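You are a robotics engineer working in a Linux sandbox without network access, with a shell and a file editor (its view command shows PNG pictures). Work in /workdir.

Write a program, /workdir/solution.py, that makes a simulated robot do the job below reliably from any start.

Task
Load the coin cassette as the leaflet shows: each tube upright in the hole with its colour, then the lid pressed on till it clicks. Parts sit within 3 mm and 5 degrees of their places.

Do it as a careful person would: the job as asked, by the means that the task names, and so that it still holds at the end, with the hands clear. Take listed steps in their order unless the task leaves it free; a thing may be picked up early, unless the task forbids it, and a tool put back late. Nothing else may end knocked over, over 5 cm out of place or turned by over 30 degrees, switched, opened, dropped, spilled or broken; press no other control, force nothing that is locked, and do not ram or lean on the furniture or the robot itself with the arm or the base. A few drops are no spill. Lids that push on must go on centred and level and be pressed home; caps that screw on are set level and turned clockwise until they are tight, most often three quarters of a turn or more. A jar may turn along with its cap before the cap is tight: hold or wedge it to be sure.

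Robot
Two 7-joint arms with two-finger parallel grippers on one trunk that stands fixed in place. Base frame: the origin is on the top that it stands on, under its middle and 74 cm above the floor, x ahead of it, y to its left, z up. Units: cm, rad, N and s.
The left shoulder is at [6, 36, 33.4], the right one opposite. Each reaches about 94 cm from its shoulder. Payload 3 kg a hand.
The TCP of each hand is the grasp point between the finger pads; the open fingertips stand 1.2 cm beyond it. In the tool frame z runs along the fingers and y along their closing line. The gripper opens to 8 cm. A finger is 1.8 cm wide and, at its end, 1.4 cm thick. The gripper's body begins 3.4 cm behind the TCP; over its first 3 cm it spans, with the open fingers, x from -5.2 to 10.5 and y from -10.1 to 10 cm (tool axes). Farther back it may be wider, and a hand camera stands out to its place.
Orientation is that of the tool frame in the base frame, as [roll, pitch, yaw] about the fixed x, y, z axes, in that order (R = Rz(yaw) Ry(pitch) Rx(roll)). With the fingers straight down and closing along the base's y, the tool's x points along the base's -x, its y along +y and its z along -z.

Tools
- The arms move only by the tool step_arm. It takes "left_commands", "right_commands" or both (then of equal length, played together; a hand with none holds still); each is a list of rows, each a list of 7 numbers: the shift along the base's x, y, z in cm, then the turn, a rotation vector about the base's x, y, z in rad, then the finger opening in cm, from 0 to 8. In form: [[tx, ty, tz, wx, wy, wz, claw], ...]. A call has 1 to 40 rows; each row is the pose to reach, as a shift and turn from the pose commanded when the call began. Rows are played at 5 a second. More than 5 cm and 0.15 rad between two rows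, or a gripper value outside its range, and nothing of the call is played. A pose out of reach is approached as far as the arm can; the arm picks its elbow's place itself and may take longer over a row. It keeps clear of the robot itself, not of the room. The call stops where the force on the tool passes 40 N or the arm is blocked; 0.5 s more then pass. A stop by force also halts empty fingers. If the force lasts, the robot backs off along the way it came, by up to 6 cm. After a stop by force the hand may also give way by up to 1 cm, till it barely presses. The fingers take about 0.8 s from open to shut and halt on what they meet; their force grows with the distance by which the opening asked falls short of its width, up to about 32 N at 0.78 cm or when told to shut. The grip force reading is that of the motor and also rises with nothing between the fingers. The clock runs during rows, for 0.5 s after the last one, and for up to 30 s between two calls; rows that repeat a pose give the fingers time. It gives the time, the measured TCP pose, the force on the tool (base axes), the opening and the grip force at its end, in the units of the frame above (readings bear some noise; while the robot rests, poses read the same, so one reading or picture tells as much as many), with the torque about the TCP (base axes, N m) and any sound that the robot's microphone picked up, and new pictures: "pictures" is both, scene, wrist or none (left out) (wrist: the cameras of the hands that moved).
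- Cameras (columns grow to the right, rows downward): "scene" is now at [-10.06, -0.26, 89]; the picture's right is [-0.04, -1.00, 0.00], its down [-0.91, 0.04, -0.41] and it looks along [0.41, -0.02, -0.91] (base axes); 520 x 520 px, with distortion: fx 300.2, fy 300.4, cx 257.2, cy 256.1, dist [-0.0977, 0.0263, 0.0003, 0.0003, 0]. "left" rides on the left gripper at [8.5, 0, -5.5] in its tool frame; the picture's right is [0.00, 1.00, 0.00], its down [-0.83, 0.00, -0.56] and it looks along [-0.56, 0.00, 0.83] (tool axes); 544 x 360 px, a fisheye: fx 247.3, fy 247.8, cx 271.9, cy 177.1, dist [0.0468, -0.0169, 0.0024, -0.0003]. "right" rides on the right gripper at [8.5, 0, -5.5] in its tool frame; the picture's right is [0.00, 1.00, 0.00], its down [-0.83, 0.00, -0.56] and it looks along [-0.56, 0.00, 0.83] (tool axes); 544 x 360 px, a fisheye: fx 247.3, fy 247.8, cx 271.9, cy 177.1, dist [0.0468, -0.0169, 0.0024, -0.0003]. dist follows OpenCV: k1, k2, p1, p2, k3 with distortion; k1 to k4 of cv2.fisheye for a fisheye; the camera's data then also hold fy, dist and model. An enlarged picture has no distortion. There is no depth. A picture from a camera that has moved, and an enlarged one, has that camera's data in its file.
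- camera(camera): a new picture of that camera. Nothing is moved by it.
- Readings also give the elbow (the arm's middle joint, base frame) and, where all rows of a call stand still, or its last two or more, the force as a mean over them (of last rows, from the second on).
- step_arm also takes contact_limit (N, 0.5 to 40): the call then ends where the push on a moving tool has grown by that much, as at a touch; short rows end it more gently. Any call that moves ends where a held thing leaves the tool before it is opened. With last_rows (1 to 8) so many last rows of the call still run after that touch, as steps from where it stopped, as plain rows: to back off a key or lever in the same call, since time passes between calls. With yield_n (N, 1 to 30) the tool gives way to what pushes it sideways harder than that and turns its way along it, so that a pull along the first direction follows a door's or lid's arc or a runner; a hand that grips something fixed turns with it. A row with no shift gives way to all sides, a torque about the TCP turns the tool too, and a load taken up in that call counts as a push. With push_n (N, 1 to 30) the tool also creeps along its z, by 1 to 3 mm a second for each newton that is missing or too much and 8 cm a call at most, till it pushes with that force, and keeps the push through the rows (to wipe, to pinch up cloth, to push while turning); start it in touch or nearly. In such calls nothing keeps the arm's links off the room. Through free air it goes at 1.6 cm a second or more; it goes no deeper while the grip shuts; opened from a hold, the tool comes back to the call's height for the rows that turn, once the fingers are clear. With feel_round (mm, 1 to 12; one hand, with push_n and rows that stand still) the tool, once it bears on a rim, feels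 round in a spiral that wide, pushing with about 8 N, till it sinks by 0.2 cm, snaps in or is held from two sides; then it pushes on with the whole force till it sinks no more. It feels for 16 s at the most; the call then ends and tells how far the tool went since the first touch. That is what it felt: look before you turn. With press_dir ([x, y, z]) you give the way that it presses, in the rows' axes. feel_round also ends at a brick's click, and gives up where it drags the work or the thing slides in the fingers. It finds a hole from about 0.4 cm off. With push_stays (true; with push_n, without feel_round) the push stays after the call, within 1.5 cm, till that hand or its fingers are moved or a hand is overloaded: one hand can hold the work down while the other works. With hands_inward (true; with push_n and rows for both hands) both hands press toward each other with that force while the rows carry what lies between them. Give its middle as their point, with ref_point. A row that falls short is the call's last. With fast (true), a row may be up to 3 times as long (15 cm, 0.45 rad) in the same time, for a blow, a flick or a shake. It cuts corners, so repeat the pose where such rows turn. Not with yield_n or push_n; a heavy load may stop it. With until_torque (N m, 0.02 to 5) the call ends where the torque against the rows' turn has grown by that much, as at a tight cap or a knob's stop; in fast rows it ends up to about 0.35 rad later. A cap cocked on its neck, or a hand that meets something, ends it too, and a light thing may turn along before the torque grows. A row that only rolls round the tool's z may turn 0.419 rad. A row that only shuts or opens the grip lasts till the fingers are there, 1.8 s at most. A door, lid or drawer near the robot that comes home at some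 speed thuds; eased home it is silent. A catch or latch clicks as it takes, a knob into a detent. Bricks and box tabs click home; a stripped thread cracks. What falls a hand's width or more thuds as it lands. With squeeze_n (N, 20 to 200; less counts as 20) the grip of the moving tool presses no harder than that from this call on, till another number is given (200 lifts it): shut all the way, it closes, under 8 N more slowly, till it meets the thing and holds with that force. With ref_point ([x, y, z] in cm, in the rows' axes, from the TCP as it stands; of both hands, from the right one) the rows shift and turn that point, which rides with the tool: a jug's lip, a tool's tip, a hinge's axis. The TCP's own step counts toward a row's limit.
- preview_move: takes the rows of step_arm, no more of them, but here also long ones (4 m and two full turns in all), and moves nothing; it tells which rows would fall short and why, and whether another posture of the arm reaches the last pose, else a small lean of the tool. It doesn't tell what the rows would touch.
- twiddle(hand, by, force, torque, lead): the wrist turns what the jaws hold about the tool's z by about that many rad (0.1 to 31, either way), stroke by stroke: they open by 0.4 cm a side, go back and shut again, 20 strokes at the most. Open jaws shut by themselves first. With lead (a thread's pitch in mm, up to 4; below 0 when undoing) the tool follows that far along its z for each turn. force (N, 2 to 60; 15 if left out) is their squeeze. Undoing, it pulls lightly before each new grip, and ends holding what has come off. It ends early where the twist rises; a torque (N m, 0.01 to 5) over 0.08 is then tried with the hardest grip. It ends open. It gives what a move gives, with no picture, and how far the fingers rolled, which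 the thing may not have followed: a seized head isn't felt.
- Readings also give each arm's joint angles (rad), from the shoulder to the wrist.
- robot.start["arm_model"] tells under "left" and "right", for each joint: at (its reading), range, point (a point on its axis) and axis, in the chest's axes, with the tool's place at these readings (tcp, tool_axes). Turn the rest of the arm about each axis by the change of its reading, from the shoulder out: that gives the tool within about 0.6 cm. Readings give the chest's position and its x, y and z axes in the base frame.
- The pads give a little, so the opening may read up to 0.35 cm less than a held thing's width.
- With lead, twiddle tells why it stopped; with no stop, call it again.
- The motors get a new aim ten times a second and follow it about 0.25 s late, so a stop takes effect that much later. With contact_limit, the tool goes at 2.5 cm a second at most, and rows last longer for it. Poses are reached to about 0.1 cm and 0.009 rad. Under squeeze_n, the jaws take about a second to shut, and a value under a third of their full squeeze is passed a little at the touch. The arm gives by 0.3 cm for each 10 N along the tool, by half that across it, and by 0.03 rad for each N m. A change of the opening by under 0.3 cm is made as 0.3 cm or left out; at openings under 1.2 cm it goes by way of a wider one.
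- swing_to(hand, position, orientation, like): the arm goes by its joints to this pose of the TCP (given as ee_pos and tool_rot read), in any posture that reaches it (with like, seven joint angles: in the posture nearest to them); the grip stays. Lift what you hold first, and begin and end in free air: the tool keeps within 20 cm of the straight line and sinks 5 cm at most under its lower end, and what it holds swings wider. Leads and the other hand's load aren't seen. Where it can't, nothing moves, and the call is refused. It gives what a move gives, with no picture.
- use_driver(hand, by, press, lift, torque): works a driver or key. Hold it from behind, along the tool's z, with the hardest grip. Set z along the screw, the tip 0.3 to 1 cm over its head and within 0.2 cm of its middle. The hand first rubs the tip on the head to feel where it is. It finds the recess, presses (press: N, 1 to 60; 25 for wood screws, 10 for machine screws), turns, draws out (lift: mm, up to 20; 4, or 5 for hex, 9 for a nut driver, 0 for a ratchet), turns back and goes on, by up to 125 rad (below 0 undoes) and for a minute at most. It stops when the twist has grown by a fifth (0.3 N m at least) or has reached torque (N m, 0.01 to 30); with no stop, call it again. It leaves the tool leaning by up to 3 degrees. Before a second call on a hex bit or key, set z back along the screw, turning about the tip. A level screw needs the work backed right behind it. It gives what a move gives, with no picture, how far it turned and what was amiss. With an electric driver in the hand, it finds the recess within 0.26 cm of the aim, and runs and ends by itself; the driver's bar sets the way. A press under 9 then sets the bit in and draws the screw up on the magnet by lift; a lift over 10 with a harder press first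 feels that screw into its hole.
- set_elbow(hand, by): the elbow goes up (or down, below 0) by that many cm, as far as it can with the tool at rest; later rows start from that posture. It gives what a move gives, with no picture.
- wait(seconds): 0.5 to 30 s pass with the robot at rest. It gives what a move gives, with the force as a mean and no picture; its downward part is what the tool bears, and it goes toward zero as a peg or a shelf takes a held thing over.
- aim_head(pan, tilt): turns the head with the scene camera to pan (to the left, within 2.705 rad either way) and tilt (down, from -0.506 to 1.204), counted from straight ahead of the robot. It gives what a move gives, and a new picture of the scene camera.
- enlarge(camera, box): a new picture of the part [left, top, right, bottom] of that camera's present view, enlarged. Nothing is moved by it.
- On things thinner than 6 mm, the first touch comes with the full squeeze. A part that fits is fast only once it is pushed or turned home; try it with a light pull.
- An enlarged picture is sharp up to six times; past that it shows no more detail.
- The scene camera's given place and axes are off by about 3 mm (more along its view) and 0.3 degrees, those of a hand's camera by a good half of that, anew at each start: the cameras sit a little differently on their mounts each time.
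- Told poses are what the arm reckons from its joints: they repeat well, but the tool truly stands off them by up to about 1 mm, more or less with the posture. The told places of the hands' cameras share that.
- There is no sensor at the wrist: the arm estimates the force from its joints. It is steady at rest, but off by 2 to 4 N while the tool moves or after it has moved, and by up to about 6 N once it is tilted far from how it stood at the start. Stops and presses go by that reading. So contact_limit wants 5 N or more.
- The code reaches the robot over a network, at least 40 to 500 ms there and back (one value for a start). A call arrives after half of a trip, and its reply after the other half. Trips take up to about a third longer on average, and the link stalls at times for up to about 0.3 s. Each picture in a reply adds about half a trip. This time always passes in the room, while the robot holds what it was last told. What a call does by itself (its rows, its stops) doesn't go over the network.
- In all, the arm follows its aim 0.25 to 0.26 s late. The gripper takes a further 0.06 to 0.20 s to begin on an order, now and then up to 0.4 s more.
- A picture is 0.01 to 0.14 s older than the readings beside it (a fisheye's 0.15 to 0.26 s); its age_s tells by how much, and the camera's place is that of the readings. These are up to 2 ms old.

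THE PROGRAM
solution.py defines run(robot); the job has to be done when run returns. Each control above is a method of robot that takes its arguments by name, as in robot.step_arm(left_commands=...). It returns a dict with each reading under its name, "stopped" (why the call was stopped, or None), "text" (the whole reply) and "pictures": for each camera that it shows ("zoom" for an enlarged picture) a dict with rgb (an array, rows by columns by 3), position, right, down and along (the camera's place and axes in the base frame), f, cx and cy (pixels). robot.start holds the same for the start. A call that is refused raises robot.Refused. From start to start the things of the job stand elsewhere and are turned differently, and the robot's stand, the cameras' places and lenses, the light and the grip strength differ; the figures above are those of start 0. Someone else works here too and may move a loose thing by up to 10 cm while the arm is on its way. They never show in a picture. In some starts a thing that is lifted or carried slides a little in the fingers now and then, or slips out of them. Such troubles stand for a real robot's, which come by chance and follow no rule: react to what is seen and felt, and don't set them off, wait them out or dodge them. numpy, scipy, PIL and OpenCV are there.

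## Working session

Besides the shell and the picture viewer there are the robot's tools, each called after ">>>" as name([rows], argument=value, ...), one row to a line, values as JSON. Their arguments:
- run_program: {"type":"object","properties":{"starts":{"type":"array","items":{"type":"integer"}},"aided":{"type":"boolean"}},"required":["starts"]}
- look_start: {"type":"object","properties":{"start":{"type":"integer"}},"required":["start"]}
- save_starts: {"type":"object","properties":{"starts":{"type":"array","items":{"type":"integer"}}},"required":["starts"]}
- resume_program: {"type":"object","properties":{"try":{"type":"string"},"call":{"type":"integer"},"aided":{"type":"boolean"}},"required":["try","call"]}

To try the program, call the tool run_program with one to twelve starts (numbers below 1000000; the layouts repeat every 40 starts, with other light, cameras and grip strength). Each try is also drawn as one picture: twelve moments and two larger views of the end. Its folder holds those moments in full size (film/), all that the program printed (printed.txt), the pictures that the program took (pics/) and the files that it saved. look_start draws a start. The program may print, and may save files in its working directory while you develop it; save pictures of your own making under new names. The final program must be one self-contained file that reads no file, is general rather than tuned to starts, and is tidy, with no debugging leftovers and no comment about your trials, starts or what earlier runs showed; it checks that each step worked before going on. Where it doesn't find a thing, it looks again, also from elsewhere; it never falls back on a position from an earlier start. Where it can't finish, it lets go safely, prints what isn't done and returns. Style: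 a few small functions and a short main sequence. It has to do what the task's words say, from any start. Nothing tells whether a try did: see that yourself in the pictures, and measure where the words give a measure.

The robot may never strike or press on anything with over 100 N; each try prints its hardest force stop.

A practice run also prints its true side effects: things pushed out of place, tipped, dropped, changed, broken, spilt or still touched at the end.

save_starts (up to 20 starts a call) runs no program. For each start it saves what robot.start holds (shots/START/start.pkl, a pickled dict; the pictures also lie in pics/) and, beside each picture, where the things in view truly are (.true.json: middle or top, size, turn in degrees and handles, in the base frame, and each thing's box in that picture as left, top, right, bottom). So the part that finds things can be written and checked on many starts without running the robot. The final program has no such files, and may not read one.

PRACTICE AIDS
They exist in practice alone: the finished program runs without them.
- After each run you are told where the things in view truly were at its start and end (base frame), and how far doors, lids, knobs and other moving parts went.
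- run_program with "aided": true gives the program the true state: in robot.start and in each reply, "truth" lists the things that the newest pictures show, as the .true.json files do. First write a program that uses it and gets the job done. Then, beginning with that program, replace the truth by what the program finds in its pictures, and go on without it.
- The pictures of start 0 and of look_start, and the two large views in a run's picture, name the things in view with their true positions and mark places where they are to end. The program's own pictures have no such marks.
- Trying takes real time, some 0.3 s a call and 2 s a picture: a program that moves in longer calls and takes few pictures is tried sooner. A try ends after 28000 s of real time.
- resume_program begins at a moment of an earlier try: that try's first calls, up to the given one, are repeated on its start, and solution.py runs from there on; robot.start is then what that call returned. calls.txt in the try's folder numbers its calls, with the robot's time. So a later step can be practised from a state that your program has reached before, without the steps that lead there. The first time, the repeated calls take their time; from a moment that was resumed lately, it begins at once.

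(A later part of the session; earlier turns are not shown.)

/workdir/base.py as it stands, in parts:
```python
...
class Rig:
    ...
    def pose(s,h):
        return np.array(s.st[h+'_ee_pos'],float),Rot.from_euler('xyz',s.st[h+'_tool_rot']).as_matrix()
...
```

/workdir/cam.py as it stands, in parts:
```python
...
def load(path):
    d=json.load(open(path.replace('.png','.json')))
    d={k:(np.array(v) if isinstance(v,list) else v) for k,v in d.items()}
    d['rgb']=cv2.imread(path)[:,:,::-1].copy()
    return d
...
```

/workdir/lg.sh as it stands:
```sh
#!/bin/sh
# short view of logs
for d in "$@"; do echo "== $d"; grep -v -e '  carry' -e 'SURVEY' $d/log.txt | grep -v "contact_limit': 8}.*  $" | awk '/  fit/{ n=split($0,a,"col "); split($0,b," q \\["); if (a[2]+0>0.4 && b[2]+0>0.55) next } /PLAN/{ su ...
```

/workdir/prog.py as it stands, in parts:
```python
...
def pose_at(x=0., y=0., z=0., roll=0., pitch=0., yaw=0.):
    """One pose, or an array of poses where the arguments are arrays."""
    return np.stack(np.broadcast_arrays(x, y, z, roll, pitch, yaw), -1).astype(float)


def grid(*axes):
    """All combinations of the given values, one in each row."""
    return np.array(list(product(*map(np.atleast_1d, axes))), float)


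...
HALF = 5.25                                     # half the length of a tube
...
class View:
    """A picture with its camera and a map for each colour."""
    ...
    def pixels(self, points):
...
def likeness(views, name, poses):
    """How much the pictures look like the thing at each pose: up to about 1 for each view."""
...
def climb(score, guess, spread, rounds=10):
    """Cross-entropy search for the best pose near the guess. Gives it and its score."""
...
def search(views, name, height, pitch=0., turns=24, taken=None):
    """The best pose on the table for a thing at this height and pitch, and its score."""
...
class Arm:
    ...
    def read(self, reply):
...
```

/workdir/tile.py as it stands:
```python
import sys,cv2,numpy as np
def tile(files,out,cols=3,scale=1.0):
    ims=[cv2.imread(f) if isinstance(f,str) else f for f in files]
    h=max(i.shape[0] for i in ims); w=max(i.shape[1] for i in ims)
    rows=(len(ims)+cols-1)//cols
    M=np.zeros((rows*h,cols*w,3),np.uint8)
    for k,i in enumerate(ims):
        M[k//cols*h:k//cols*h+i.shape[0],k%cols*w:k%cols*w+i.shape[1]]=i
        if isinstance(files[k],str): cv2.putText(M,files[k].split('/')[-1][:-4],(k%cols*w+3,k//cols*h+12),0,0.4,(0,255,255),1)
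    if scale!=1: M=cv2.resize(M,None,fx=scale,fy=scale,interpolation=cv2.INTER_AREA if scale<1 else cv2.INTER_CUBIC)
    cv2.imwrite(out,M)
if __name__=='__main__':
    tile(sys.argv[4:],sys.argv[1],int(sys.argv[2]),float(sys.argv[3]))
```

>>> run_program(starts=[4,13,14,24,25])

```text
start 4: the program crashed; ended at 817 s after 434 calls; force stops 0; side effects: none; picture: runs/016_start4/film.png
truly, at the start (base frame, cm): cassette frame middle [32.1, -8.8, 6.4], turned -95.0 degrees; two euro tube middle [42.5, -8.8, 5.3], turned 118.0 degrees; one euro tube middle [51.3, 12.7, 1.4], turned -122.0 degrees; fifty cent tube middle [42.4, -32.4, 5.3], turned 103.0 degrees; twenty cent tube middle [40.8, 16.7, 6.0], turned -92.0 degrees; ten cent tube middle [30.6, -35.8, 6.0], turned -91.0 degrees; five cent tube middle [43.2, 20.9, 6.0], turned -103.0 degrees; cassette lid middle [13.1, -4.0, 0.8], turned -77.0 degrees; leaflet middle [59.2, -13.6, 13.3], turned -89.0 degrees; tube stand middle [43.2, 20.9, 1.4], turned -120.0 degrees
truly, at the end (base frame, cm): cassette frame middle [32.1, -8.8, 6.4], turned -95.0 degrees; two euro tube middle [33.3, 0.6, 6.5], turned -128.0 degrees; one euro tube middle [33.0, -3.2, 6.5], turned -128.0 degrees; twenty cent tube middle [32.2, -10.7, 6.5], turned -85.0 degrees; five cent tube middle [36.1, 39.0, 5.3], turned -103.0 degrees; cassette lid middle [13.1, -4.0, 0.8], turned -77.0 degrees; tube stand middle [43.2, 20.9, 1.4], turned -120.0 degrees
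the left hand did not get where it was sent
the left hand did not get where it was sent
the right hand did not get where it was sent
Traceback (most recent call last):
  File "solution.py", line 997, in run
    def run(robot): _run(_Spy(robot)); _log('END')
                    ~~~~^^^^^^^^^^^^^
  File "solution.py", line 928, in run
    scene = survey(robot, arms, head, loaded, False)
  File "solution.py", line 981, in survey
    s = _survey(*a, **k); _log('SURVEY', '; '.join(s.txt), s.seated, 'wall', s.things['wall'][0]); _pk.dump([v.picture for v in s.views], open(f'views_{_N[0]:03d}.pkl', 'wb')); return s
  File "solution.py", line 583, in survey
    arm.move(arm.rest)
    ~~~~~~~~^^^^^^^^^^
  File "solution.py", line 480, in move
    raise Retry(f'the {self.side} hand did not get where it was sent')
<run_path>.Retry: the right hand did not get where it was sent

start 13: the program ran to its end; ended at 342 s after 147 calls; force stops 1, the hardest at 40 N; side effects: none; picture: runs/016_start13/film.png
truly, at the start (base frame, cm): cassette frame middle [41.2, -1.4, 6.4], turned -95.0 degrees; two euro tube middle [43.8, -30.1, 1.4], turned 118.0 degrees; one euro tube middle [19.4, 21.8, 5.3], turned 164.0 degrees; fifty cent tube middle [10.2, -24.0, 5.3], turned -122.0 degrees; twenty cent tube middle [39.1, 24.7, 6.0], turned -76.0 degrees; ten cent tube middle [31.0, -26.2, 6.0], turned -72.0 degrees; five cent tube middle [40.3, 29.4, 6.0], turned -87.0 degrees; cassette lid middle [20.5, -9.9, 0.8], turned -9.0 degrees; leaflet middle [60.3, -6.6, 13.3], turned -94.0 degrees; tube stand middle [40.3, 29.4, 1.4], turned -104.0 degrees
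truly, at the end (base frame, cm): cassette frame middle [41.2, -1.4, 6.4], turned -95.0 degrees; two euro tube middle [31.3, 20.5, 1.4], turned -155.0 degrees; one euro tube middle [26.1, 29.3, 1.3], turned -176.0 degrees; fifty cent tube middle [10.2, -24.0, 5.3], turned -122.0 degrees; twenty cent tube middle [39.1, 24.7, 6.0], turned -76.0 degrees; ten cent tube middle [31.0, -26.2, 6.0], turned -72.0 degrees; five cent tube middle [40.3, 29.4, 6.0], turned -87.0 degrees; cassette lid middle [20.5, -9.9, 0.8], turned -9.0 degrees
the left hand did not get where it was sent
purple: something is in the way of the fingers
purple: something is in the way of the fingers
purple: something is in the way of the fingers
purple: something is in the way of the fingers
purple: something is in the way of the fingers
not done: ['purple', 'yellow', 'green', 'orange', 'blue', 'red', 'lid']

start 14: the program ran to its end; ended at 1249 s after 654 calls; force stops 1, the hardest at 40 N; side effects: none; picture: runs/016_start14/film.png
truly, at the start (base frame, cm): cassette frame middle [37.1, 9.6, 6.4], turned -97.0 degrees; two euro tube middle [26.6, -21.3, 1.4], turned 87.0 degrees; one euro tube middle [37.7, 48.5, 5.3], turned -116.0 degrees; fifty cent tube middle [13.0, -2.0, 5.3], turned 46.0 degrees; twenty cent tube middle [34.4, 31.5, 6.0], turned -59.0 degrees; ten cent tube middle [38.8, -12.3, 6.0], turned -103.0 degrees; five cent tube middle [34.1, 36.3, 6.0], turned -70.0 degrees; cassette lid middle [15.3, 15.9, 0.8], turned 33.0 degrees; leaflet middle [62.6, 3.9, 13.3], turned -90.0 degrees; tube stand middle [34.1, 36.3, 1.4], turned -87.0 degrees; tube stand middle [38.4, -17.1, 1.4], turned -94.0 degrees
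truly, at the end (base frame, cm): cassette frame middle [37.1, 9.6, 6.4], turned -97.0 degrees; two euro tube middle [38.6, 19.0, 6.5], turned -64.0 degrees; one euro tube middle [38.2, 15.2, 6.5], turned -138.0 degrees; fifty cent tube middle [37.7, 11.4, 6.5], turned 129.0 degrees; twenty cent tube middle [37.3, 7.6, 6.5], turned -66.0 degrees; ten cent tube middle [36.8, 3.9, 6.5], turned -95.0 degrees; five cent tube middle [36.4, 0.1, 6.5], turned -2.0 degrees; cassette lid middle [37.5, 9.5, 12.7], turned 83.0 degrees
purple: something is in its way
the right hand did not get where it was sent
the right hand did not get where it was sent
the right hand did not get where it was sent
blue: no way to reach it
blue: no way to reach it
not done: ['blue']

start 24: the program ran to its end; ended at 874 s after 436 calls; force stops 0; side effects: none; picture: runs/016_start24/film.png
truly, at the start (base frame, cm): cassette frame middle [37.1, -7.3, 6.4], turned -92.0 degrees; two euro tube middle [47.2, -30.9, 5.3], turned 116.0 degrees; one euro tube middle [8.3, 11.3, 1.4], turned 63.0 degrees; fifty cent tube middle [47.5, -19.3, 5.3], turned 108.0 degrees; twenty cent tube middle [23.2, 2.2, 6.0], turned -57.0 degrees; ten cent tube middle [37.1, -26.9, 6.0], turned -88.0 degrees; five cent tube middle [22.7, 7.0, 6.0], turned -68.0 degrees; cassette lid middle [15.3, -15.0, 0.8], turned -141.0 degrees; leaflet middle [61.5, -10.3, 13.3], turned -90.0 degrees; tube stand middle [38.0, -31.6, 1.4], turned -79.0 degrees
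truly, at the end (base frame, cm): cassette frame middle [37.1, -7.3, 6.4], turned -92.0 degrees; two euro tube middle [37.9, 2.2, 6.5], turned -126.0 degrees; one euro tube middle [54.5, 24.0, 1.4], turned -90.0 degrees; fifty cent tube middle [47.5, -19.3, 5.3], turned 108.0 degrees; twenty cent tube middle [17.9, 1.9, 3.1], turned -111.0 degrees; ten cent tube middle [36.3, -27.3, 6.0], turned -95.0 degrees; five cent tube middle [33.0, 24.1, 5.3], turned -67.0 degrees; cassette lid middle [15.3, -15.0, 0.8], turned -141.0 degrees
the right hand did not get where it was sent
the right hand did not get where it was sent
the right hand did not get where it was sent
the left hand did not get where it was sent
the left hand did not get where it was sent
yellow: not where it was expected
not done: ['yellow', 'green', 'orange', 'blue', 'red', 'lid']

start 25: the program ran to its end; ended at 737 s after 336 calls; force stops 0; side effects: none; picture: runs/016_start25/film.png
truly, at the start (base frame, cm): cassette frame middle [38.9, -7.2, 6.4], turned -77.0 degrees; two euro tube middle [47.5, -25.5, 5.3], turned 39.0 degrees; one euro tube middle [18.3, 26.9, 5.3], turned 37.0 degrees; fifty cent tube middle [27.9, -44.2, 1.4], turned 154.0 degrees; twenty cent tube middle [18.2, 6.6, 6.0], turned -101.0 degrees; ten cent tube middle [33.8, -26.7, 6.0], turned -99.0 degrees; five cent tube middle [21.2, 10.4, 6.0], turned -112.0 degrees; cassette lid middle [21.0, -21.5, 0.8], turned -69.0 degrees; leaflet middle [62.2, -3.1, 13.3], turned -90.0 degrees
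truly, at the end (base frame, cm): cassette frame middle [38.9, -7.2, 6.4], turned -77.0 degrees; two euro tube middle [37.1, 2.1, 6.5], turned 158.0 degrees; one euro tube middle [38.0, -1.6, 6.5], turned -132.0 degrees; fifty cent tube middle [38.9, -5.3, 6.5], turned 175.0 degrees; twenty cent tube middle [39.7, -9.0, 6.5], turned 137.0 degrees; ten cent tube middle [40.6, -12.7, 6.5], turned 48.0 degrees; five cent tube middle [41.5, -16.4, 6.5], turned -144.0 degrees; cassette lid middle [39.3, -7.1, 12.7], turned -77.0 degrees
not done: []
```

```bash
cd /workdir
W=190 ./lg.sh runs/016_start4 runs/016_start13 | grep -v vote | sed 's/stopped in row/row/; s/hand would fall short//' | head -60
```

```text
== runs/016_start4
[17 51s] PLAN purple right grip [ 0.    0.   -3.05  0.    0.    0.  ] final
[48 117s] PLAN orange left grip [ 0.    0.   -2.75  0.    0.    0.  ] [51.   39.    5.25  0.    0.    4.19]
[62 141s]   step left {'contact_limit': 6} [50.9, 39.03, 8.03] F [0.0, -0.6, -2.4] w 2.56 row 18 (left hand): the force on the tool changed by as much as was asked; the  
[78 179s] PLAN red left grip [ 0.    0.   -2.75  0.    0.    0.  ] [39.   39.    5.25  0.    0.    3.67]
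[91 199s]   step left {'contact_limit': 6} [38.94, 38.95, 8.01] F [0.3, 0.3, -1.9] w 2.44 row 18 (left hand): the force on the tool changed by as much as was asked; the  
[105 229s] PLAN yellow left grip [-2.   -0.   -0.16  0.   -1.57  0.  ] [54.   21.    1.34  0.   -1.57  1.05]
[116 252s]   fit yellow [-2.0, -0.0, -0.158, 0.0, -1.571, 0.0] -> [-2.124, 0.068, -0.394, 0.002, -1.595, 0.0] q [0.69, 0.69, 0.52, 0.51] col 0.29
[118 258s]   step left {'contact_limit': 6} [55.12, 22.79, 1.55] F [0.9, -0.3, -1.6] w 2.62  
[132 290s] PLAN yellow left grip [-0.    0.   -0.16  0.    1.57  0.  ] [36.   27.    1.34  0.    1.57  4.19]
[146 317s]   step left {'contact_limit': 6} [35.96, 26.96, 1.48] F [0.4, -0.5, -3.9] w 2.62  
[161 348s] PLAN yellow right grip [-2.57 -0.   -1.05  0.    1.31  0.  ] [27.   15.    5.25  0.    0.    3.67]
[172 372s]   fit yellow [-2.566, -0.0, -1.05, 0.0, 1.309, 0.0] -> [-2.551, -0.052, -1.084, 0.005, 1.303, 0.0] q [0.34, 0.79, 0.63, 0.57] col -0.27
[174 379s]   step right {'contact_limit': 6} [27.39, 15.18, 8.2] F [-1.5, 0.0, -4.6] w 2.62 row 16 (right hand): the force on the tool changed by as much as was asked; the 
[188 409s] PLAN yellow right grip [ 0.    0.   -3.05  0.    0.    0.  ] final
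[220 478s] PLAN green right grip [ 0.    0.   -3.05  0.    0.    0.  ] final
[250 545s] PLAN orange left grip [ 0.    0.   -3.05  0.    0.    0.  ] final
[258 556s]   step left {} [50.9, 39.07, 13.98] F [1.3, 0.0, -1.5] w 0.0 row 5 (left hand): the held thing left the tool; the commanded pose is now the  
[258 556s] RETRY the left hand did not get where it was sent
[270 583s] PLAN orange left grip [ 0.    0.   -3.05  0.    0.    0.  ] final
[300 647s]   preview left : row 3 (row 3: the arm would meet the other arm; short by 3.3 cm and 0.017 rad; no clear posture reaches the last pose from here; it 
[301 647s]   preview left : row 4 (row 4: the arm would meet the other arm; short by 3.6 cm and 0.07 rad; no clear posture reaches the last pose from here; it d
[302 648s]   preview left : row 3 (row 3: the arm would meet the other arm; short by 2.4 cm and 0.035 rad; another posture of the arm reaches the last pose)
[303 648s]   preview left : row 3 (row 3: the arm would meet the other arm; short by 2.2 cm and 0.0 rad; no clear posture reaches the last pose from here; it do
[304 649s]   preview left : row 3 (row 3: the arm would meet the other arm; short by 3.0 cm and 0.017 rad; no clear posture reaches the last pose from here; it 
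[305 649s]   preview left : row 3 (row 3: the arm would meet the other arm; short by 3.4 cm and 0.035 rad; no clear posture reaches the last pose from here; it 
[306 650s]   preview left : row 5 (row 5: the arm would meet the other arm; short by 2.2 cm and 0.052 rad; another posture of the arm reaches the last pose)
[307 650s]   preview left : row 3 (row 3: the arm would meet the other arm; short by 3.4 cm and 0.017 rad; no clear posture reaches the last pose from here; it 
[308 651s]   preview left : row 4, 5, 6 (row 4: the arm would meet the other arm; short by 3.7 cm and 0.07 rad; no clear posture reaches the last pose from here
[309 651s]   preview left : row 3 (row 3: the arm would meet the other arm; short by 2.4 cm and 0.017 rad; no clear posture reaches the last pose from here; it 
[310 651s]   preview left : row 3 (row 3: the arm would meet the other arm; short by 3.6 cm and 0.0 rad; another posture of the arm reaches the last pose)
[311 652s]   preview left : row 4, 5, 6 (row 4: the arm would meet the other arm; short by 6.3 cm and 0.14 rad; no clear posture reaches the last pose from here
[313 653s] PLAN blue right grip [ 2.04  0.   -1.84  0.   -0.84  0.  ] [ 42.   -36.     5.25   0.     0.     4.71]
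[326 678s]   step right {'contact_limit': 6} [42.09, -36.34, 7.98] F [-0.5, 1.3, 1.8] w 2.29  
[339 703s] PLAN blue right grip [ 0.    0.   -3.05  0.    0.    0.  ] final
[369 758s] PLAN red left grip [ 0.    0.   -3.05  0.    0.    0.  ] final
[378 771s]   step left {} [39.33, 24.23, 17.42] F [0.8, -0.1, -1.1] w 0.0 row 6 (left hand): the held thing left the tool; the commanded pose is now the  
[378 771s] RETRY the left hand did not get where it was sent
[390 797s] PLAN red left grip [-2.54  0.   -1.15  0.    1.31  0.  ] [36.   39.    5.25  0.    0.    1.57]
[401 816s]   fit red [-2.54, 0.0, -1.146, 0.0, 1.309, 0.0] -> [-2.975, 0.011, -1.357, -0.003, 1.293, 0.0] q [0.35, 0.64, 0.68, 0.56] col -0.08
[403 822s]   step left {'contact_limit': 6} [36.0, 38.51, 7.98] F [-0.9, -0.7, -1.2] w 2.42  
[417 852s] PLAN red right grip [ 0.    0.   -3.05  0.    0.    0.  ] final
[426 865s]   step right {} [36.18, 38.98, 14.06] F [0.5, 2.1, -1.6] w 0.0 row 5 (right hand): the held thing left the tool; the commanded pose is now the 
[426 865s] RETRY the right hand did not get where it was sent
[429 868s] RETRY the right hand did not get where it was sent
[434 871s] RETRY the right hand did not get where it was sent
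== runs/016_start13
[17 48s] PLAN purple right grip [-0.    0.   -0.03  0.   -1.57  0.  ] [21.    6.    1.47  0.   -1.57  3.67]
[30 76s]   step right {'contact_limit': 6} [20.9, 6.02, 1.53] F [-3.2, 0.0, -2.2] w 2.86  
[44 115s] PLAN purple left grip [-2.37  0.   -1.43  0.    1.13  0.  ] [27.    9.    5.25  0.    0.    1.05]
[53 135s]   step left {} [26.8, 8.72, 13.99] F [-1.8, 3.8, 3.5] w 0.0 row 23 (left hand): the held thing left the tool; the commanded pose is now the 
[53 135s] RETRY the left hand did not get where it was sent
[66 178s] PLAN purple left grip [ 1.32  0.   -1.54  0.    2.27  0.  ] [24.    6.    1.47  0.    1.57  1.57]
[71 188s]   step left {'contact_limit': 8} [31.95, 18.84, 5.05] F [-1.0, 3.4, 2.8] w 5.38 row 20 (left hand): the force on the tool passed its limit at 40 N (the reading 
[71 188s] RETRY purple: something is in the way of the fingers
[83 219s] PLAN purple left grip [ 1.32  0.   -1.54  0.    2.27  0.  ] [24.   12.    1.47  0.    1.57  1.57]
[88 229s] RETRY purple: something is in the way of the fingers
[100 258s] PLAN purple left grip [ 1.32 -0.   -1.54  0.    2.27  0.  ] [24.    9.    1.47  0.    1.57  1.05]
[105 267s] RETRY purple: something is in the way of the fingers
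[117 301s] PLAN purple left grip [ 1.32  0.   -1.54  0.    2.27  0.  ] [21.    9.    1.47  0.    1.57  1.57]
```

```bash
cd /workdir && sed -n '424,436p' runs/016_start4/calls.txt | cut -c1-330; grep -A3 '^\[41[7-9]\|^\[42' runs/016_start4/log.txt | grep -e PLAN -e carry | cut -c1-400; grep SURVEY runs/016_start13/log.txt | sed -n '3,4p' | cut -c1-560; grep -e '^\[66' runs/016_start13/log.txt | cut -c1-300; ls runs/016_start13/pics | grep png | sed -n '14,26p' | tr '\n' ' '
```

```text
424 810.1 s step_arm
425 810.2 s preview_move
426 811.5 s step_arm
427 813.3 s step_arm
428 814.8 s step_arm
429 815.8 s step_arm
430 815.9 s enlarge
431 816.0 s enlarge
432 816.1 s enlarge
433 816.2 s enlarge
434 817.0 s step_arm
[43 111s]   carry [30.   66.   42.    0.    0.15  1.57] [26.08 -2.33 23.    0.    0.    1.48] [26.08 -2.33 15.    0.    0.    1.48] end [33.05 -2.96  6.45  0.    0.    1.48]
[44 111s]   carry [ 30.   -66.    42.     0.     0.15   4.71] [26.08 -2.33 23.    0.    0.    4.62] [26.08 -2.33 15.    0.    0.    4.62] end [33.05 -2.96  6.45  0.    0.    4.62]
[45 112s]   carry [30.   66.   42.    0.    0.15  1.57] [25.4  -9.9  18.    0.    0.    1.48] [25.4  -9.9  15.    0.    0.    1.48] end [ 32.37 -10.53   6.45   0.     0.     1.48]
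[417 852s] PLAN red right there [ 30.   -66.    42.     0.     0.15   4.71] [35.97 39.05 18.    0.    0.    7.33] [35.97 39.05 14.    0.    0.    7.33] grip [ 0.    0.   -3.05  0.    0.    0.  ] final
[425 864s]   carry [36.12 38.95 14.    0.    0.    7.33] [40.    0.   15.    0.    0.    5.97] [ 38.56 -18.79  15.     0.     0.     4.62] [ 38.56 -18.79  15.     0.     0.     4.62] end [ 31.59 -18.14   6.45   0.     0.     4.62]
[62 168s] SURVEY frame 4.74 (41.2,-1.7,0.0 p0 y265); leaflet 3.52 (51.2,-6.6,0.0 p0 y-5); tape 0.34 (34.5,-29.5,0.0 p0 y0); stand 1 2.27 (33.3,-30.8,0.0 p0 y116); stand 2 1.98 (40.1,29.4,0.0 p0 y257); purple 2.58 (31.3,20.3,1.5 p90 y115); yellow 0.85 (16.8,25.7,5.2 p0 y0); green 1.85 (10.3,-24.2,5.2 p0 y0); orange 1.96 (39.4,24.7,6.0 p0 y0); blue 2.03 (31.0,-26.9,6.0 p0 y0); red 1.40 (40.3,29.2,6.0 p0 y0); lid 2.97 (20.6,-10.2,0.8 p0 y351) [] wall 77.75
[79 209s] SURVEY frame 4.71 (41.2,-1.7,0.0 p0 y266); leaflet 3.53 (50.9,-6.6,0.0 p0 y-4); tape 0.34 (29.9,-30.6,0.0 p0 y0); stand 1 2.26 (33.2,-30.7,0.0 p0 y296); stand 2 1.96 (40.0,28.8,0.0 p0 y79); purple 2.57 (31.3,20.3,1.5 p90 y115); yellow 0.83 (16.9,26.0,5.2 p0 y0); green 1.86 (10.2,-24.2,5.2 p0 y0); orange 1.96 (39.4,24.3,6.0 p0 y0); blue 2.00 (30.9,-26.8,6.0 p0 y0); red 1.41 (40.2,29.1,6.0 p0 y0); lid 2.97 (20.5,-10.2,0.8 p0 y171) [] wall 77.75
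[66 178s] PLAN purple left there [30.   66.   42.    0.    0.15  1.57] [32.15 18.5  18.    0.   -0.7   2.01] [32.15 18.5  14.    0.   -0.7   2.01] grip [ 1.32  0.   -1.54  0.    2.27  0.  ] [24.    6.    1.47  0.    1.57  1.57]
052_zoom.png 061_zoom.png 076_zoom.png 077_zoom.png 078_zoom.png 079_zoom.png 087_zoom.png 096_zoom.png 097_zoom.png 098_zoom.png 099_zoom.png 107_zoom.png 115_zoom.png 
```

```bash
cd /workdir && W=150 ./lg.sh runs/016_start14 runs/016_start24 runs/016_start25 | grep -v -e vote -e preview -e 'final$' -e "limit': 6" | sed 's/stopped in row/row/; s/hand would fall short//' | cut -c1-170 | head -70
```

```text
== runs/016_start14
[18 53s] PLAN purple left grip [-3.8   0.   -0.03  0.   -1.57  0.  ] [ 36.   -36.     1.47   0.    -1.57   0.  ]
[46 109s] PLAN purple right grip [-0.16  0.   -0.28  0.    2.09  0.  ] [ 36.   -39.     1.47   0.     1.57   3.14]
[72 158s] PLAN purple right grip [-0.16  0.   -0.28  0.    2.09  0.  ] [ 36.   -36.     1.47   0.     1.57   3.14]
[100 214s] PLAN purple right grip [-0.16  0.   -0.28  0.    2.09  0.  ] [ 36.   -39.     1.47   0.     1.57   3.14]
[127 267s] PLAN purple right grip [-0.16  0.   -0.28  0.    2.09  0.  ] [ 36.   -36.     1.47   0.     1.57   3.14]
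[137 283s]   step right {'contact_limit': 8} [36.01, -35.96, 7.79] F [1.0, -0.8, 1.7] w 0.0 row 3 (right hand): the held thing left the too
[137 283s] RETRY purple: something is in its way
[151 322s] PLAN purple right grip [-0.16  0.   -0.28  0.    2.09  0.  ] [ 39.   -39.     1.47   0.     1.57   3.14]
[179 374s] PLAN purple right grip [-0.16 -0.   -0.28  0.    2.09  0.  ] [ 39.   -36.     1.47   0.     1.57   3.14]
[208 432s] PLAN purple right grip [ 0.06  0.   -0.22  0.   -1.83  0.  ] [ 42.   -39.     1.47   0.    -1.57   6.28]
[219 448s]   fit purple [0.058, 0.0, -0.216, 0.0, -1.833, 0.0] -> [0.047, -0.097, -0.148, 0.0, -1.836, 0.0] q [0.69, 0.69, 0.52, 0.48] col 0.38
[235 485s] PLAN purple left grip [-2.6   0.   -0.93  0.    1.31  0.  ] [ 36.   -39.     5.25   0.     0.     4.19]
[247 512s]   fit purple [-2.598, 0.0, -0.928, 0.0, 1.309, 0.0] -> [-2.681, 0.043, -1.094, 0.007, 1.305, 0.0] q [0.7, 0.71, 0.58, 0.54] col -0.20
[276 562s] PLAN purple right grip [-1.37 -0.   -2.38  0.    0.52  0.  ] [ 36.   -39.     5.25   0.     0.     3.14]
[287 577s] PLAN purple right grip [ 1.29  0.   -1.53  0.   -3.84  0.  ] [ 42.   -39.     1.47   0.     1.57   5.24]
[314 638s] PLAN purple right grip [ 1.83 -0.   -2.08  0.   -0.84  0.  ] [ 39.   -36.     5.25   0.     0.     5.24]
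[323 656s]   step right {} [39.32, -36.36, 13.48] F [1.1, -0.2, 0.5] w 0.0 row 19 (right hand): the held thing left the tool; the commanded
[323 656s] RETRY the right hand did not get where it was sent
[336 682s] PLAN purple left grip [-2.6  -0.   -0.93  0.    1.31  0.  ] [ 36.   -36.     5.25   0.     0.     4.19]
[351 715s]   step left {} [36.43, -35.23, 8.38] F [-0.2, -0.8, -0.6] w 5.37 row 2 (left hand): the force on the tool passed its limit at 40
[460 918s]   fit orange [34.279, 31.699, 5.95, 0.0, 0.0, 4.712] -> [34.237, 31.123, 6.106, 0.0, 0.0, 4.712] q [0.52, 0.72] col 0.70
[495 975s]   step right {} [38.9, -12.23, 20.04] F [-0.2, -1.0, -1.9] w 0.0 row 5 (right hand): the held thing left the tool; the commanded
[495 975s] RETRY the right hand did not get where it was sent
[572 1102s] PLAN lid right grip [-4.   0.  -0.7  0.   0.   0. ] [18.    3.    0.8   0.    0.    4.71]
[611 1170s]   step right {} [24.27, 8.36, 16.44] F [-0.7, -0.2, -2.3] w 1.37 row 5 (right hand): the held thing left the tool; the commande
[611 1170s] RETRY the right hand did not get where it was sent
[640 1222s]   step right {'contact_limit': 8} [37.53, 9.3, 13.43] F [0.2, -1.2, 0.0] w 4.18 row 21 (right hand): the force on the tool chan
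[641 1226s]   step right {'contact_limit': 22} [37.51, 9.28, 13.33] F [-0.7, -1.6, -0.3] w 4.18 row 18 (right hand): the force on the tool 
[650 1244s] RETRY blue: no way to reach it
[654 1260s] RETRY blue: no way to reach it
[654 1260s] END
== runs/016_start24
[26 61s]   step right {} [45.34, -27.29, 23.04] F [2.1, -0.9, 0.8] w 0.0 row 4 (right hand): the held thing left the tool; the commanded po
[26 61s] RETRY the right hand did not get where it was sent
[37 88s] PLAN purple right grip [-2.6   0.   -0.93  0.    1.31  0.  ] [ 45.   -39.     5.25   0.     0.     2.09]
[46 102s]   step right {} [49.25, -46.87, 11.4] F [2.5, -0.2, -0.5] w 0.0 row 15 (right hand): the held thing left the tool; the commanded 
[46 102s] RETRY the right hand did not get where it was sent
[60 133s] PLAN purple right grip [-0.    0.   -0.03  0.    1.57  0.  ] [ 48.   -39.     1.47   0.     1.57   3.14]
[86 187s] PLAN purple right grip [-2.6   0.   -0.93  0.    1.31  0.  ] [ 42.   -39.     5.25   0.     0.     2.09]
[97 209s]   fit purple [-2.598, 0.0, -0.928, 0.0, 1.309, 0.0] -> [-2.79, -0.003, -1.141, 0.001, 1.298, 0.0] q [0.33, 0.71, 0.59, 0.59] col -0.17
[146 323s] PLAN yellow left grip [ 1.51  0.   -1.39  0.    2.09  0.  ] [39.   24.    1.34  0.    1.57  2.62]
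[173 386s] PLAN yellow right grip [-2.57 -0.   -1.05  0.    1.31  0.  ] [36.   33.    5.25  0.    0.    2.62]
[182 403s]   step right {} [36.34, 25.87, 9.57] F [0.0, -0.6, 0.7] w 0.0 row 4 (right hand): the held thing left the tool; the commanded po
[182 403s] RETRY the right hand did not get where it was sent
[195 433s] PLAN yellow right grip [-2.57  0.   -1.05  0.    1.31  0.  ] [36.   33.    5.25  0.    0.    2.62]
[222 492s] PLAN yellow left grip [-0.22  0.   -0.39  0.    2.09  0.  ] [36.   30.    1.34  0.    1.57  2.62]
[249 550s] PLAN yellow left grip [-2.31  0.   -1.55  0.    1.13  0.  ] [42.   30.    5.25  0.    0.    1.05]
[260 565s] PLAN yellow left grip [-0.22 -0.   -0.39  0.    2.09  0.  ] [36.   33.    1.34  0.    1.57  2.62]
[287 618s] PLAN yellow left grip [-0.22  0.   -0.39  0.    2.09  0.  ] [39.   36.    1.34  0.    1.57  2.09]
[313 670s] PLAN yellow left grip [-2.57  0.   -1.05  0.    1.31  0.  ] [39.   39.    5.25  0.    0.    2.09]
[324 691s]   fit yellow [-2.566, 0.0, -1.05, 0.0, 1.309, 0.0] -> [-2.76, 0.028, -0.96, -0.006, 1.311, 0.0] q [0.53, 0.64, 0.58, 0.52] col -0.14
[348 737s]   step left {} [39.18, 39.29, 14.03] F [1.0, -1.5, -0.7] w 0.0 row 5 (left hand): the held thing left the tool; the commanded po
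[348 737s] RETRY the left hand did not get where it was sent
[369 776s]   step left {} [31.54, -0.65, 17.95] F [0.6, 0.5, 1.8] w 0.0 row 23 (left hand): the held thing left the tool; the commanded pos
[369 776s] RETRY the left hand did not get where it was sent
[384 805s] PLAN red right grip [ 0.    0.   -2.75  0.    0.    0.  ] [33.   24.    5.25  0.    0.    6.28]
[411 861s] PLAN yellow left grip [ 2.    0.   -0.16  0.    1.57  0.  ] [51.   24.    1.34  0.    1.57  3.14]
[422 879s] RETRY yellow: not where it was expected
[422 879s]   fit yellow [2.0, 0.0, -0.158, 0.0, 1.571, 0.0] -> [0.724, 0.145, -0.339, -0.001, 1.601, 0.0] q [0.0, 0.28, 0.32, 0.3] col 0.06
[427 886s] RETRY yellow: not where it was expected
[427 886s]   fit yellow [2.0, 0.0, -0.158, 0.0, 1.571, 0.0] -> [2.279, 0.112, -1.033, 0.001, 1.622, 0.0] q [0.0, 0.32, 0.32, 0.32] col -0.47
[436 909s] END
== runs/016_start25
[46 123s] PLAN yellow left grip [-2.49  0.   -1.16  0.    1.13  0.  ] [36.   30.    5.25  0.    0.    2.09]
[49 129s]   fit yellow [18.151, 26.615, 5.25, 0.0, 0.0, 2.88] -> [18.27, 26.605, 5.269, 0.0, 0.0, 2.88] q [0.35, 0.35] col 0.58
[57 141s]   fit yellow [-2.492, 0.0, -1.162, 0.0, 1.134, 0.0] -> [-2.785, -0.106, -0.503, -0.001, 1.188, 0.0] q [0.48, 0.55, 0.4, 0.53] col -0.04
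[72 181s] PLAN yellow left grip [ 1.74 -0.   -2.18  0.   -0.84  0.  ] [39.   39.    5.25  0.    0.    1.57]
[132 322s] PLAN green right grip [ 1.49  0.   -2.34  0.   -0.7   0.  ] [ 48.   -39.     5.25   0.     0.     3.67]
[282 658s] PLAN lid right grip [ 6.43  0.   -4.86  0.    0.52  0.  ] [48.   30.    0.8   0.    0.    6.28]
```

```bash
cd /workdir && cat > slides.py <<'E'
import re,sys,numpy as np
for d in sys.argv[1:]:
    out=[]
    for l in open(d+'/log.txt'):
        m=re.search(r'fit (\w+) (\[.*?\]) -> (\[.*?\])',l)
        if m and m[1]!='frame':
            a,b=np.array(eval(m[2])),np.array(eval(m[3]))
            if a[2]<=0 and abs(a[1])<.5: out.append(f'{m[1][0]}{np.degrees(a[4]):.0f}:{b[0]-a[0]:.1f},{b[2]-a[2]:.1f},{np.degrees(b[4]-a[4]):.0f}')
        if 'left the too' in l: out.append('OUT')
    print(d[5:],' '.join(out))
E
python slides.py runs/016_start*; cat > sv.py <<'E'
import sys,pickle
from tile import tile
exec(open('prog.py').read())
# sv.py views.pkl x y radius [...] : crops of all views round a place
ims=[]; a=sys.argv[1:]
while a:
    f,x,y,r=a[:4]; a=a[4:]; x,y,r=float(x),float(y),float(r); row=[]
    for p in pickle.load(open(f,'rb'))[:4]:
        v=View(p); u=v.pixels(grid((x-r,x+r),(y-r,y+r),(0,11))); c=(u.min(0)+u.max(0))/2; h=np.ptp(u,axis=0).max()/2
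        M=np.array([[1,0,h-c[0]],[0,1,h-c[1]]])*150/h
        row.append(cv2.warpAffine((255*(p['rgb']/255.)**.7).astype(np.uint8)[:,:,::-1],M,(300,300),flags=cv2.INTER_CUBIC))
    ims+=row
tile(ims,'v/a.png',4)
E
ls runs/016_start14/views_* | tail -3; python sv.py runs/016_start13/views_062.pkl 28 25 12 $(ls runs/016_start14/views_* | tail -1) 37 8 12 $(ls runs/016_start14/views_* | sed -n 3p) 36 -39 7
```

```text
016_start13 p-90:-0.1,-0.0,-1 OUT
016_start14 p-90:-0.1,-0.2,-1 p120:-0.1,-0.5,-3 p120:0.1,-0.0,-3 p120:-0.0,-0.3,-4 OUT p120:-0.6,-0.1,-0 p120:-0.1,-0.5,-4 p-105:-0.0,0.1,-0 p75:-0.1,-0.2,-0 p-220:-0.1,-0.2,-1 OUT p75:0.1,-1.4,-14 p0:0.0,-0.0,0 y0:-0.1,-0.0,-1 g0:-0.2,-0.0,-1 o0:-0.1,0.2,-1 OUT b0:-0.1,0.2,1 r0:-0.1,0.2,-1 l0:0.1,-0.1,-2 OUT l0:0.1,0.2,0
016_start24 OUT OUT p90:-0.6,-0.0,-1 p75:-0.2,-0.2,-1 p0:-0.0,0.0,0 y120:0.1,0.0,3 OUT y75:0.3,-1.1,-15 y120:-0.1,-0.6,-2 y120:-0.3,-0.9,-5 y120:-0.3,-0.9,-3 y75:-0.2,0.1,0 OUT OUT r0:-0.1,-0.5,2 y90:-1.3,-0.2,2 y90:0.3,-0.9,3
016_start25 p0:-0.1,-0.1,0 y65:-0.3,0.7,3 y-48:-0.1,-0.1,2 y0:-0.2,-0.0,-1 g-40:0.1,0.0,-0 g0:-0.1,-0.1,-1 o0:-0.1,-0.1,-1 b0:-0.1,-0.1,-1 r0:-0.1,-0.0,0 l30:0.0,0.1,-0 l0:-0.1,0.0,0
016_start4 p0:-0.1,-0.1,-0 o0:-0.1,-0.1,0 r0:-0.1,-0.1,0 y-90:-0.1,-0.2,-1 y90:-0.1,-0.1,-0 y75:0.0,-0.0,-0 y0:-0.2,-0.2,-2 g0:-0.2,-0.1,-2 OUT o0:0.0,-0.1,1 b-48:0.0,-0.6,1 b0:-0.2,-0.1,-2 OUT r75:-0.4,-0.2,-1 OUT
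runs/016_start14/views_620.pkl
runs/016_start14/views_650.pkl
runs/016_start14/views_654.pkl
```

View /workdir/v/a.png

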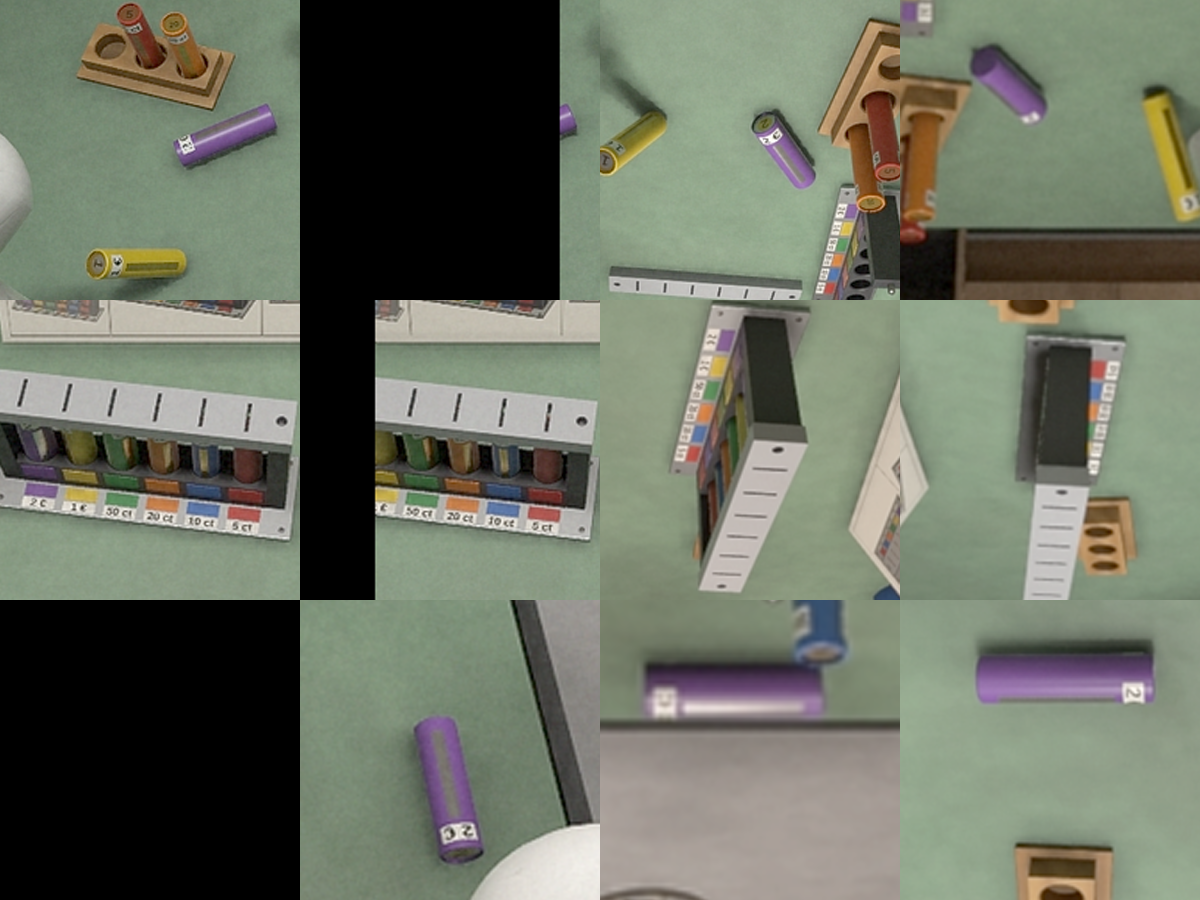

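```bash
cd /workdir
grep -h '40 N' -r runs/016_start13/ --include=*.txt | cut -c1-200 | head -3; grep SURVEY runs/016_start14/log.txt | tail -1 | grep -o 'blue [^;]*;'; python - <<'E'
import pickle,json
from tile import tile
exec(open('prog.py').read())
V=pickle.load(open('runs/016_start13/views_062.pkl','rb'))
tile([(255*(V[k]['rgb']/255.)**.7).astype(np.uint8)[:,:,::-1] for k in (0,2)]+['runs/016_start13/pics/076_zoom.png'],'v/a.png',3)
views=[View(p) for p in V]
for p in (0,.4,.8,1.2,1.57):
    h=HALF*np.cos(p)+1.34*np.sin(p); pose,s=search(views,'yellow',h,p,24); print(p,pose.round(2),round(s,2), [a.round(2) for a in climb(lambda q: likeness(views,'yellow',q),pose,pose_at(1,1,1,0,.2,.2))])
E
```

```text
[71 188s]   step left {'contact_limit': 8} [31.95, 18.84, 5.05] F [-1.0, 3.4, 2.8] w 5.38 stopped in row 20 (left hand): the force on the tool passed its limit at 40 N (the reading 
blue 1.50 (61.9,-37.3,1.2 p90 y90);
0 [39.02  4.38  5.25  0.    0.    3.14] 0.99 [array([39.21,  4.15,  4.86,  0.  ,  0.19,  3.18]), np.float64(1.58)]
0.4 [16.35 25.99  5.36  0.    0.4   2.3 ] 1.96 [array([16.37, 26.74,  4.71,  0.  ,  0.52,  2.09]), np.float64(2.39)]
0.8 [16.5  27.    4.62  0.    0.8   1.9 ] 1.87 [array([16.36, 26.73,  4.71,  0.  ,  0.53,  2.09]), np.float64(2.39)]
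1.2 [16.62 28.02  3.15  0.    1.2   1.77] 0.95 [array([16.38, 26.61,  4.68,  0.  ,  0.54,  2.06]), np.float64(2.37)]
1.57 [17.26 28.07  1.34  0.    1.57  1.63] 0.67 [array([16.5 , 26.91,  4.35,  0.  ,  0.65,  1.92]), np.float64(2.25)]
```

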